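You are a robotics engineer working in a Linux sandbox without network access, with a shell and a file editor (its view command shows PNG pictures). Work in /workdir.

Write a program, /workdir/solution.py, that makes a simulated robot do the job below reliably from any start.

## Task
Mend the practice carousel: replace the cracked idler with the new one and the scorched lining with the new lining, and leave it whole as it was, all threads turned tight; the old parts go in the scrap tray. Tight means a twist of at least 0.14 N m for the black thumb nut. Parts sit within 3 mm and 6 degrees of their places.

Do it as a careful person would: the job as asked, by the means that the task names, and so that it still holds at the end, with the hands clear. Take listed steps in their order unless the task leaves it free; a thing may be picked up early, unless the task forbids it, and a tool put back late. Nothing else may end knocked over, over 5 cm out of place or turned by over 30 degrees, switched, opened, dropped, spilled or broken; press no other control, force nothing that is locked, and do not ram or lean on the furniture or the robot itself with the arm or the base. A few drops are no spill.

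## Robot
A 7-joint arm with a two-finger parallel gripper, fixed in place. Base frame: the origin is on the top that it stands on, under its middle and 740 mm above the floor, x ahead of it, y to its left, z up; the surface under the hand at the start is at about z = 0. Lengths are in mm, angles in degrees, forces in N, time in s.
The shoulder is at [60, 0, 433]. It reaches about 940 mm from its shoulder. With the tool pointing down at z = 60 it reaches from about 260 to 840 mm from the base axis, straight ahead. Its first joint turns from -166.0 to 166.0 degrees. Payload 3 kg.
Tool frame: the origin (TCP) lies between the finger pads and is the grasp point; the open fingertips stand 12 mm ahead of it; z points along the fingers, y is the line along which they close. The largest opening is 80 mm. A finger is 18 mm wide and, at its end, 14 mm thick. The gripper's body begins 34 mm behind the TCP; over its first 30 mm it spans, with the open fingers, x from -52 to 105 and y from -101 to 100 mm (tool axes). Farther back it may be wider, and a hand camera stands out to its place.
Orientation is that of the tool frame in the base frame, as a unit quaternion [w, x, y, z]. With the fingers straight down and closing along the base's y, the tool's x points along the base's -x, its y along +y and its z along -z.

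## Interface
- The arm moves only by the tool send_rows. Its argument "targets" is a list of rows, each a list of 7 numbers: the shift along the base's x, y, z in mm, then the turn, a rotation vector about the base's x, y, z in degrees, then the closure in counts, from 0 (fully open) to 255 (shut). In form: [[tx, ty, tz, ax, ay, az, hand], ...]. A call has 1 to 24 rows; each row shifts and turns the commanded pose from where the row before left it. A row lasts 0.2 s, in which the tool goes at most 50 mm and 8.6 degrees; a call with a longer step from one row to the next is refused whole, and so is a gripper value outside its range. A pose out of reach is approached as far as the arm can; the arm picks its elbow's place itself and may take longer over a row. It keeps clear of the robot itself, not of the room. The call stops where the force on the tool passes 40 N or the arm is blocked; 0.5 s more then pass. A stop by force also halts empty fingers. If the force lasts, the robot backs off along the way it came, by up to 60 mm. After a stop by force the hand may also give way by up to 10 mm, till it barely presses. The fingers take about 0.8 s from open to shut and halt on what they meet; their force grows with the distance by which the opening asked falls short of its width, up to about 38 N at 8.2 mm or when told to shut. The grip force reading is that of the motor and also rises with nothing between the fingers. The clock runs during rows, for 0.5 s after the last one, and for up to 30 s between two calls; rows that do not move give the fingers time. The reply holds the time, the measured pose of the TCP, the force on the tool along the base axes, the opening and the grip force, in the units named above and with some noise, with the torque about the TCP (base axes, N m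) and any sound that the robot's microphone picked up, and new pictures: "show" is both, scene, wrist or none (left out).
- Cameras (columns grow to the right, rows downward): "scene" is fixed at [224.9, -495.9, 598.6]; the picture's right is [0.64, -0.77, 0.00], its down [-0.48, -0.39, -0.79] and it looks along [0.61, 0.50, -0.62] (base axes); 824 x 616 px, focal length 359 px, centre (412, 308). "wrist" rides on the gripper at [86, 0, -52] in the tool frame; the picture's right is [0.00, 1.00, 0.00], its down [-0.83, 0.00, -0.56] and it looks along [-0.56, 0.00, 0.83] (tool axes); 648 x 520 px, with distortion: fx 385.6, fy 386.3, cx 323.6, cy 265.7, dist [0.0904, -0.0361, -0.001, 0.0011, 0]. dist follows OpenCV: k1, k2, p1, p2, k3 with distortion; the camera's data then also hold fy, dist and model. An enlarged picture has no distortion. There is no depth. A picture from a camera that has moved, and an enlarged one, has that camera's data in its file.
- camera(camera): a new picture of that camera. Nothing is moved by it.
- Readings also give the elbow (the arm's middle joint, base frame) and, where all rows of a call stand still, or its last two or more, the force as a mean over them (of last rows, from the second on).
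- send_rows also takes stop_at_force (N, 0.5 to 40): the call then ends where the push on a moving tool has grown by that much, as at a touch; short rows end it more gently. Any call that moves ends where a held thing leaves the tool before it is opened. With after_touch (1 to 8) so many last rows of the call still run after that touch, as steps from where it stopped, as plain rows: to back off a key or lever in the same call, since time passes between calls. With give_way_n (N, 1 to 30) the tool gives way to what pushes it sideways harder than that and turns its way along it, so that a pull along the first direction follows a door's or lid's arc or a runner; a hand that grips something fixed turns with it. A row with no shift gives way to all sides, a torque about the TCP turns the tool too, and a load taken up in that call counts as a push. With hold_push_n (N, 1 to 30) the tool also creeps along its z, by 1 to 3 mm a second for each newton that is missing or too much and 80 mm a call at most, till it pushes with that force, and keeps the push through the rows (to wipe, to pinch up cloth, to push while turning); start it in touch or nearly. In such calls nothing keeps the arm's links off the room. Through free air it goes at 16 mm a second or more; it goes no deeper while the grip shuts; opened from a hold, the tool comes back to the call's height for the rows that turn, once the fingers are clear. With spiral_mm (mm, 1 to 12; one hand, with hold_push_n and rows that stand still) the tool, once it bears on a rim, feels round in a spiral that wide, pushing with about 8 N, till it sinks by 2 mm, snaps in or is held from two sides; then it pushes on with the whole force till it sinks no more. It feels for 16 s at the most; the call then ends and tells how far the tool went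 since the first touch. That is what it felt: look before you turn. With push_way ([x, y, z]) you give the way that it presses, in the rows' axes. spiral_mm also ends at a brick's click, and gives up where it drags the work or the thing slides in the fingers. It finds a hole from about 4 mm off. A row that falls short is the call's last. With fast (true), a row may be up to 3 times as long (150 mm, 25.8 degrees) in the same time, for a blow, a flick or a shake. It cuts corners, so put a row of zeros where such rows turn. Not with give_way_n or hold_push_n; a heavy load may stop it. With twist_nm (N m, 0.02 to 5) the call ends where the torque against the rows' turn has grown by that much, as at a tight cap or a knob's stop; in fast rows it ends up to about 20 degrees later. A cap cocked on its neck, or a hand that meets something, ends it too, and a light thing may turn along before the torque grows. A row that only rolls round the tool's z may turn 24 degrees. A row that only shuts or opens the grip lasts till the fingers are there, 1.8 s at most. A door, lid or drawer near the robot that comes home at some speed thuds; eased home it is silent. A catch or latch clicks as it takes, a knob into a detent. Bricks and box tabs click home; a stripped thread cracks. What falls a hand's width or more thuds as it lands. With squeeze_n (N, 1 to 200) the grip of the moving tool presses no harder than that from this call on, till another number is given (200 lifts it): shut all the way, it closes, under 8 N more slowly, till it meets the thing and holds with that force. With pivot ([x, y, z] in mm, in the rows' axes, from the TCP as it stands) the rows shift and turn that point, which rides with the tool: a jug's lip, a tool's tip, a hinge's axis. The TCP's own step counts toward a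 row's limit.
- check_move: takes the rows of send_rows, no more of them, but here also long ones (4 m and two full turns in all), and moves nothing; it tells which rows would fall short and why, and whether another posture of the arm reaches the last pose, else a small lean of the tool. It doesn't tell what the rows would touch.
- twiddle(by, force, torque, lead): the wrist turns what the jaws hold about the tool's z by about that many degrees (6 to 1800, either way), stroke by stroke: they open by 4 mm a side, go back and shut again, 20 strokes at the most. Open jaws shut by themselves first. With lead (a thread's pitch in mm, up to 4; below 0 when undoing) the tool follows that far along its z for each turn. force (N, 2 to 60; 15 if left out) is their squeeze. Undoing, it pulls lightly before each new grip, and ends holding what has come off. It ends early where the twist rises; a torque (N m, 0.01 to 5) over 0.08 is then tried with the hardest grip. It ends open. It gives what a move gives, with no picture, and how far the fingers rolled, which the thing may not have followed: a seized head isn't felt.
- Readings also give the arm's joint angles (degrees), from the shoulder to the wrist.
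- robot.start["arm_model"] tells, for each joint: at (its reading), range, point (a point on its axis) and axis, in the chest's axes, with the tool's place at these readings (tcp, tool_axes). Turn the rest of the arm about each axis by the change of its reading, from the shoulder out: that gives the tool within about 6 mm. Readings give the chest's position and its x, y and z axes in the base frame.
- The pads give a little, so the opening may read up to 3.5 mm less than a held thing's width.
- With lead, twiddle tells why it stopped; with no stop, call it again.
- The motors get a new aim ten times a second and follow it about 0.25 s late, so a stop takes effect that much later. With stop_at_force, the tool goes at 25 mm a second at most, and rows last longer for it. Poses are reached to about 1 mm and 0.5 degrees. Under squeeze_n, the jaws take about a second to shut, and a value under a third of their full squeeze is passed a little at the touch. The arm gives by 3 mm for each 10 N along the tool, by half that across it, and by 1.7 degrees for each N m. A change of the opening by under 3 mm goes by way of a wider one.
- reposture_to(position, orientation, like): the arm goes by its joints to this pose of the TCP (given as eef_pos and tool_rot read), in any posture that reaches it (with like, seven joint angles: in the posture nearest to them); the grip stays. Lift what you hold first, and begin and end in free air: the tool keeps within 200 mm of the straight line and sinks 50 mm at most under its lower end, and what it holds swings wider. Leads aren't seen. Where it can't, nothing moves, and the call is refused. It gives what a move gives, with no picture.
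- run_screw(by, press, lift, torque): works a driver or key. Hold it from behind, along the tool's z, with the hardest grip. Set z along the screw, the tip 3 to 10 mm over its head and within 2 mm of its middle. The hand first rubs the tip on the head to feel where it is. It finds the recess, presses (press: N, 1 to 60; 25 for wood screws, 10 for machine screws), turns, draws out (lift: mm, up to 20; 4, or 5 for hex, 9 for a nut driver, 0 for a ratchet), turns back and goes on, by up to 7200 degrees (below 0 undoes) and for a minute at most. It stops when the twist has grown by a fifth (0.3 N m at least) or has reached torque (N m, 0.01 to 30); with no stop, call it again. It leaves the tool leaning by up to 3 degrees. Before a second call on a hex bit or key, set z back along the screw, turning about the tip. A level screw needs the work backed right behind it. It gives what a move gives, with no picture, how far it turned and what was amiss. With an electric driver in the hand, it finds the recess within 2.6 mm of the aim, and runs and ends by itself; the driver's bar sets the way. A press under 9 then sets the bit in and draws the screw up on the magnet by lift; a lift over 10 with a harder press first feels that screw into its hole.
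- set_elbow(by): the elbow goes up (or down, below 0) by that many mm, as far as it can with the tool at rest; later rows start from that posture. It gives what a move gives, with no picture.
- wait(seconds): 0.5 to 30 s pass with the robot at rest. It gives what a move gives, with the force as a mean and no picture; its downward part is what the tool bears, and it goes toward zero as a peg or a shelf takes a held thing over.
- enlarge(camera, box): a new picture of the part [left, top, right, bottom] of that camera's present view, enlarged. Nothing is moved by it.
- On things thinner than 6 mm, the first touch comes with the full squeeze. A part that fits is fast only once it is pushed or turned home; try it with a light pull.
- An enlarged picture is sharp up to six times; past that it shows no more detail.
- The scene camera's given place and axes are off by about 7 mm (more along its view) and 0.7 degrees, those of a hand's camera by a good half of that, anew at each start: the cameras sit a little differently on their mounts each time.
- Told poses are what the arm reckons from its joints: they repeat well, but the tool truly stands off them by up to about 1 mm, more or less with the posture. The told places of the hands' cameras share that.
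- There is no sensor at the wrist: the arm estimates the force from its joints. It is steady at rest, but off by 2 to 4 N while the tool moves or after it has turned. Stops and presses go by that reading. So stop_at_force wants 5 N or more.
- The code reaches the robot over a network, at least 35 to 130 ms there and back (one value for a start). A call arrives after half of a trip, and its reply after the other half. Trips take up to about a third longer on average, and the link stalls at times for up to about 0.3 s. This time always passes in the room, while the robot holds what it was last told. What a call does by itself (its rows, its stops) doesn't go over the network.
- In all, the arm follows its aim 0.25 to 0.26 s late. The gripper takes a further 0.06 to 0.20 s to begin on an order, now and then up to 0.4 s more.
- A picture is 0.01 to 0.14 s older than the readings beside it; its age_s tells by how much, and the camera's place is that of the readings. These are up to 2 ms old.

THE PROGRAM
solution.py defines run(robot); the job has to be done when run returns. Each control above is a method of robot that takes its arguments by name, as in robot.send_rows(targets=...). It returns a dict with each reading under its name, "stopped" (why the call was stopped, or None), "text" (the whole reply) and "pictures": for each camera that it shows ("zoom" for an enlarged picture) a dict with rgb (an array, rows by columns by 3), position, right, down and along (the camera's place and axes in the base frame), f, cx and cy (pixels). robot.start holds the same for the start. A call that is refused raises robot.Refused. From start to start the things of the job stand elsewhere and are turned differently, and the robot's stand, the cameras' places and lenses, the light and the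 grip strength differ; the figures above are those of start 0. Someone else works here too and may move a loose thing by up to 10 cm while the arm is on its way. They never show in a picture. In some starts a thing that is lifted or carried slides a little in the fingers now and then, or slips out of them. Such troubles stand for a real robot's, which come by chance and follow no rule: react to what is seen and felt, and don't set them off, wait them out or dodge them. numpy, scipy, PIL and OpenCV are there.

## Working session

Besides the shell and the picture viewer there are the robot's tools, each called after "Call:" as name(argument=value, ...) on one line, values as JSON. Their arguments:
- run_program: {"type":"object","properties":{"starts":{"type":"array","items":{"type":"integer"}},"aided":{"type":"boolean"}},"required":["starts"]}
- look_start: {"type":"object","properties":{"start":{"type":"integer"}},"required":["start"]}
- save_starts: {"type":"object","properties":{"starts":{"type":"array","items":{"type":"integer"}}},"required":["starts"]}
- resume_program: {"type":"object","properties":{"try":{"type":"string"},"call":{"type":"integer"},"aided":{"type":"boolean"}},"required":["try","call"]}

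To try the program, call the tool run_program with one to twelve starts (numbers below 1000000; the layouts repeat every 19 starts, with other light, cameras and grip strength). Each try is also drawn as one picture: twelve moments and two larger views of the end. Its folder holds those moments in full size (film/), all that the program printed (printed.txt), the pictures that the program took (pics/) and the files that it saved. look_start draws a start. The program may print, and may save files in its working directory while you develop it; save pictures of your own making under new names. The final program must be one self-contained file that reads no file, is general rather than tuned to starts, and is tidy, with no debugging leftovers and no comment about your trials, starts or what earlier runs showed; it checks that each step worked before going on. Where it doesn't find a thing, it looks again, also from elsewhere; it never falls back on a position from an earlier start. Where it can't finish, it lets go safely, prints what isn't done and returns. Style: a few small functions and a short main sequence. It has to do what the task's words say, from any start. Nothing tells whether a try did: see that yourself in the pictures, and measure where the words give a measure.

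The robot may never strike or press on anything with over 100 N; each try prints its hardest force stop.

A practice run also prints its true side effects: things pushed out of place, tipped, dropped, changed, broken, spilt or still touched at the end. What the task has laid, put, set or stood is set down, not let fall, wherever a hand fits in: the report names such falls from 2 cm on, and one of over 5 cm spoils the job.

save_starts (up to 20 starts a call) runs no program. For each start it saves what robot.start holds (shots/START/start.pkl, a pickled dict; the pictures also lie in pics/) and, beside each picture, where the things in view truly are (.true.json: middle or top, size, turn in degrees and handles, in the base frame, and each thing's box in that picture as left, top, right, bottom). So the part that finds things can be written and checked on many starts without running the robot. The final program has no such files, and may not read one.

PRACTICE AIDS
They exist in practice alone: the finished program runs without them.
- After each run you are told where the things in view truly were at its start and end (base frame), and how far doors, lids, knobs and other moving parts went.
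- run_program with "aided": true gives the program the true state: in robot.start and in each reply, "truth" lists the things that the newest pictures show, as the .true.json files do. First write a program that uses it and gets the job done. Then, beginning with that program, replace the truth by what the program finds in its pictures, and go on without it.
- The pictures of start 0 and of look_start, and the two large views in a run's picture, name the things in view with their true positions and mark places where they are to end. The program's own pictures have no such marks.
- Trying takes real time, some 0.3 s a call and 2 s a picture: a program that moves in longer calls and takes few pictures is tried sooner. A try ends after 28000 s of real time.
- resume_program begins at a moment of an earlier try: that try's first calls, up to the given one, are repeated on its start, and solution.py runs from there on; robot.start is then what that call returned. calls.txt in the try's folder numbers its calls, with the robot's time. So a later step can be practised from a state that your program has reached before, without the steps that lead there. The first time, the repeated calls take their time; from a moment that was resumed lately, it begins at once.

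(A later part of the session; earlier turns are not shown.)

View /workdir/v/inside_033.png

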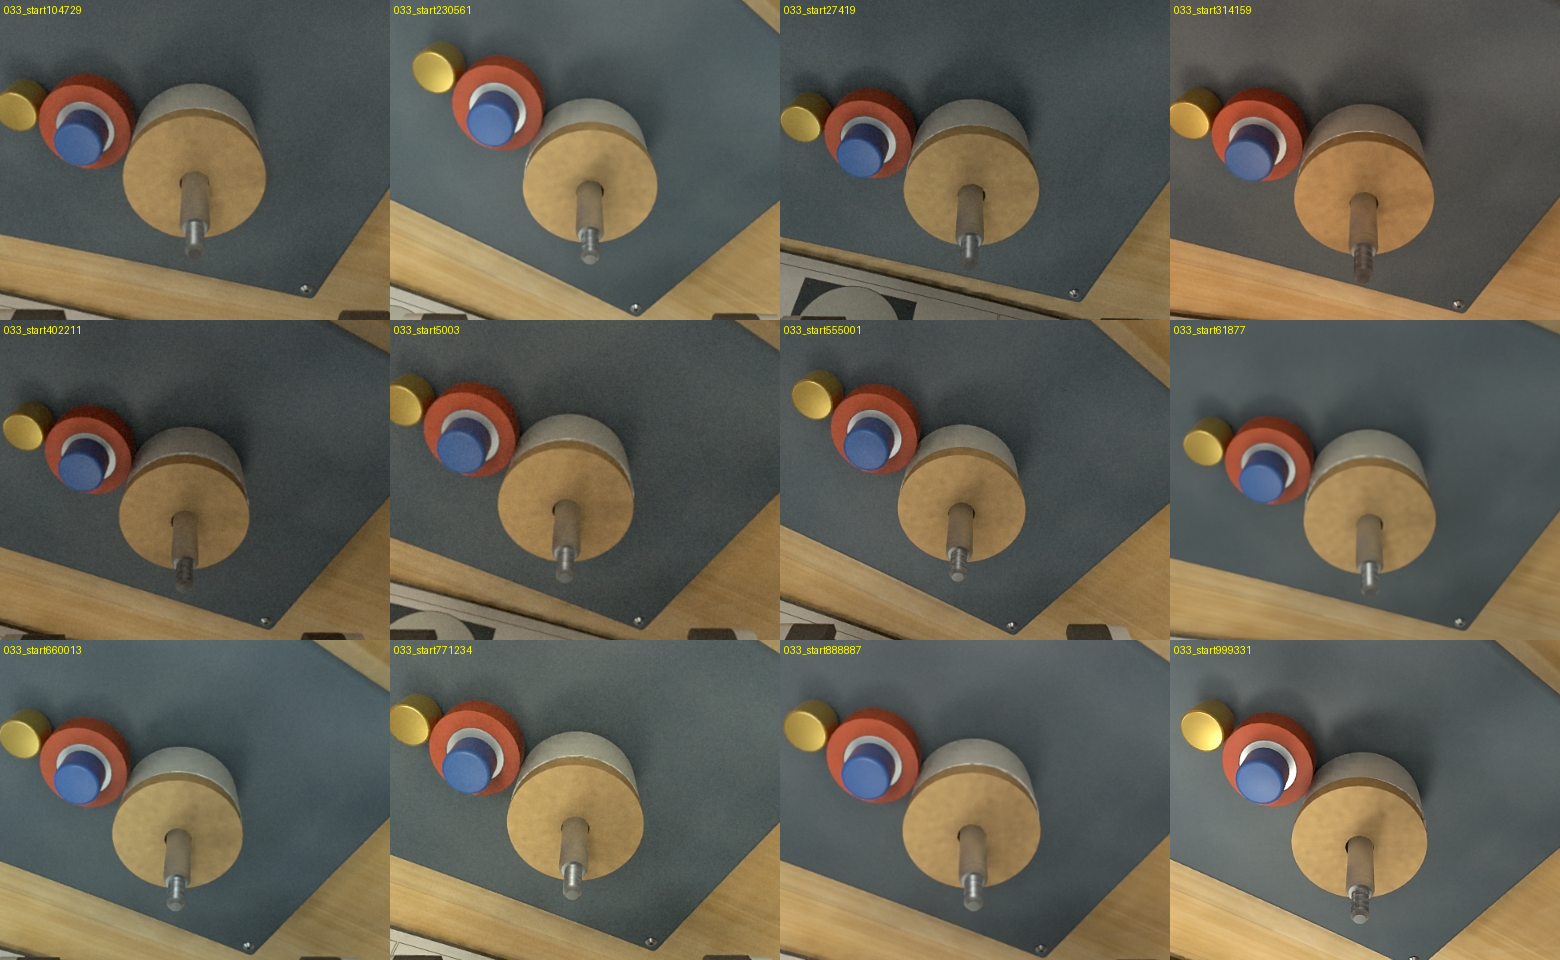

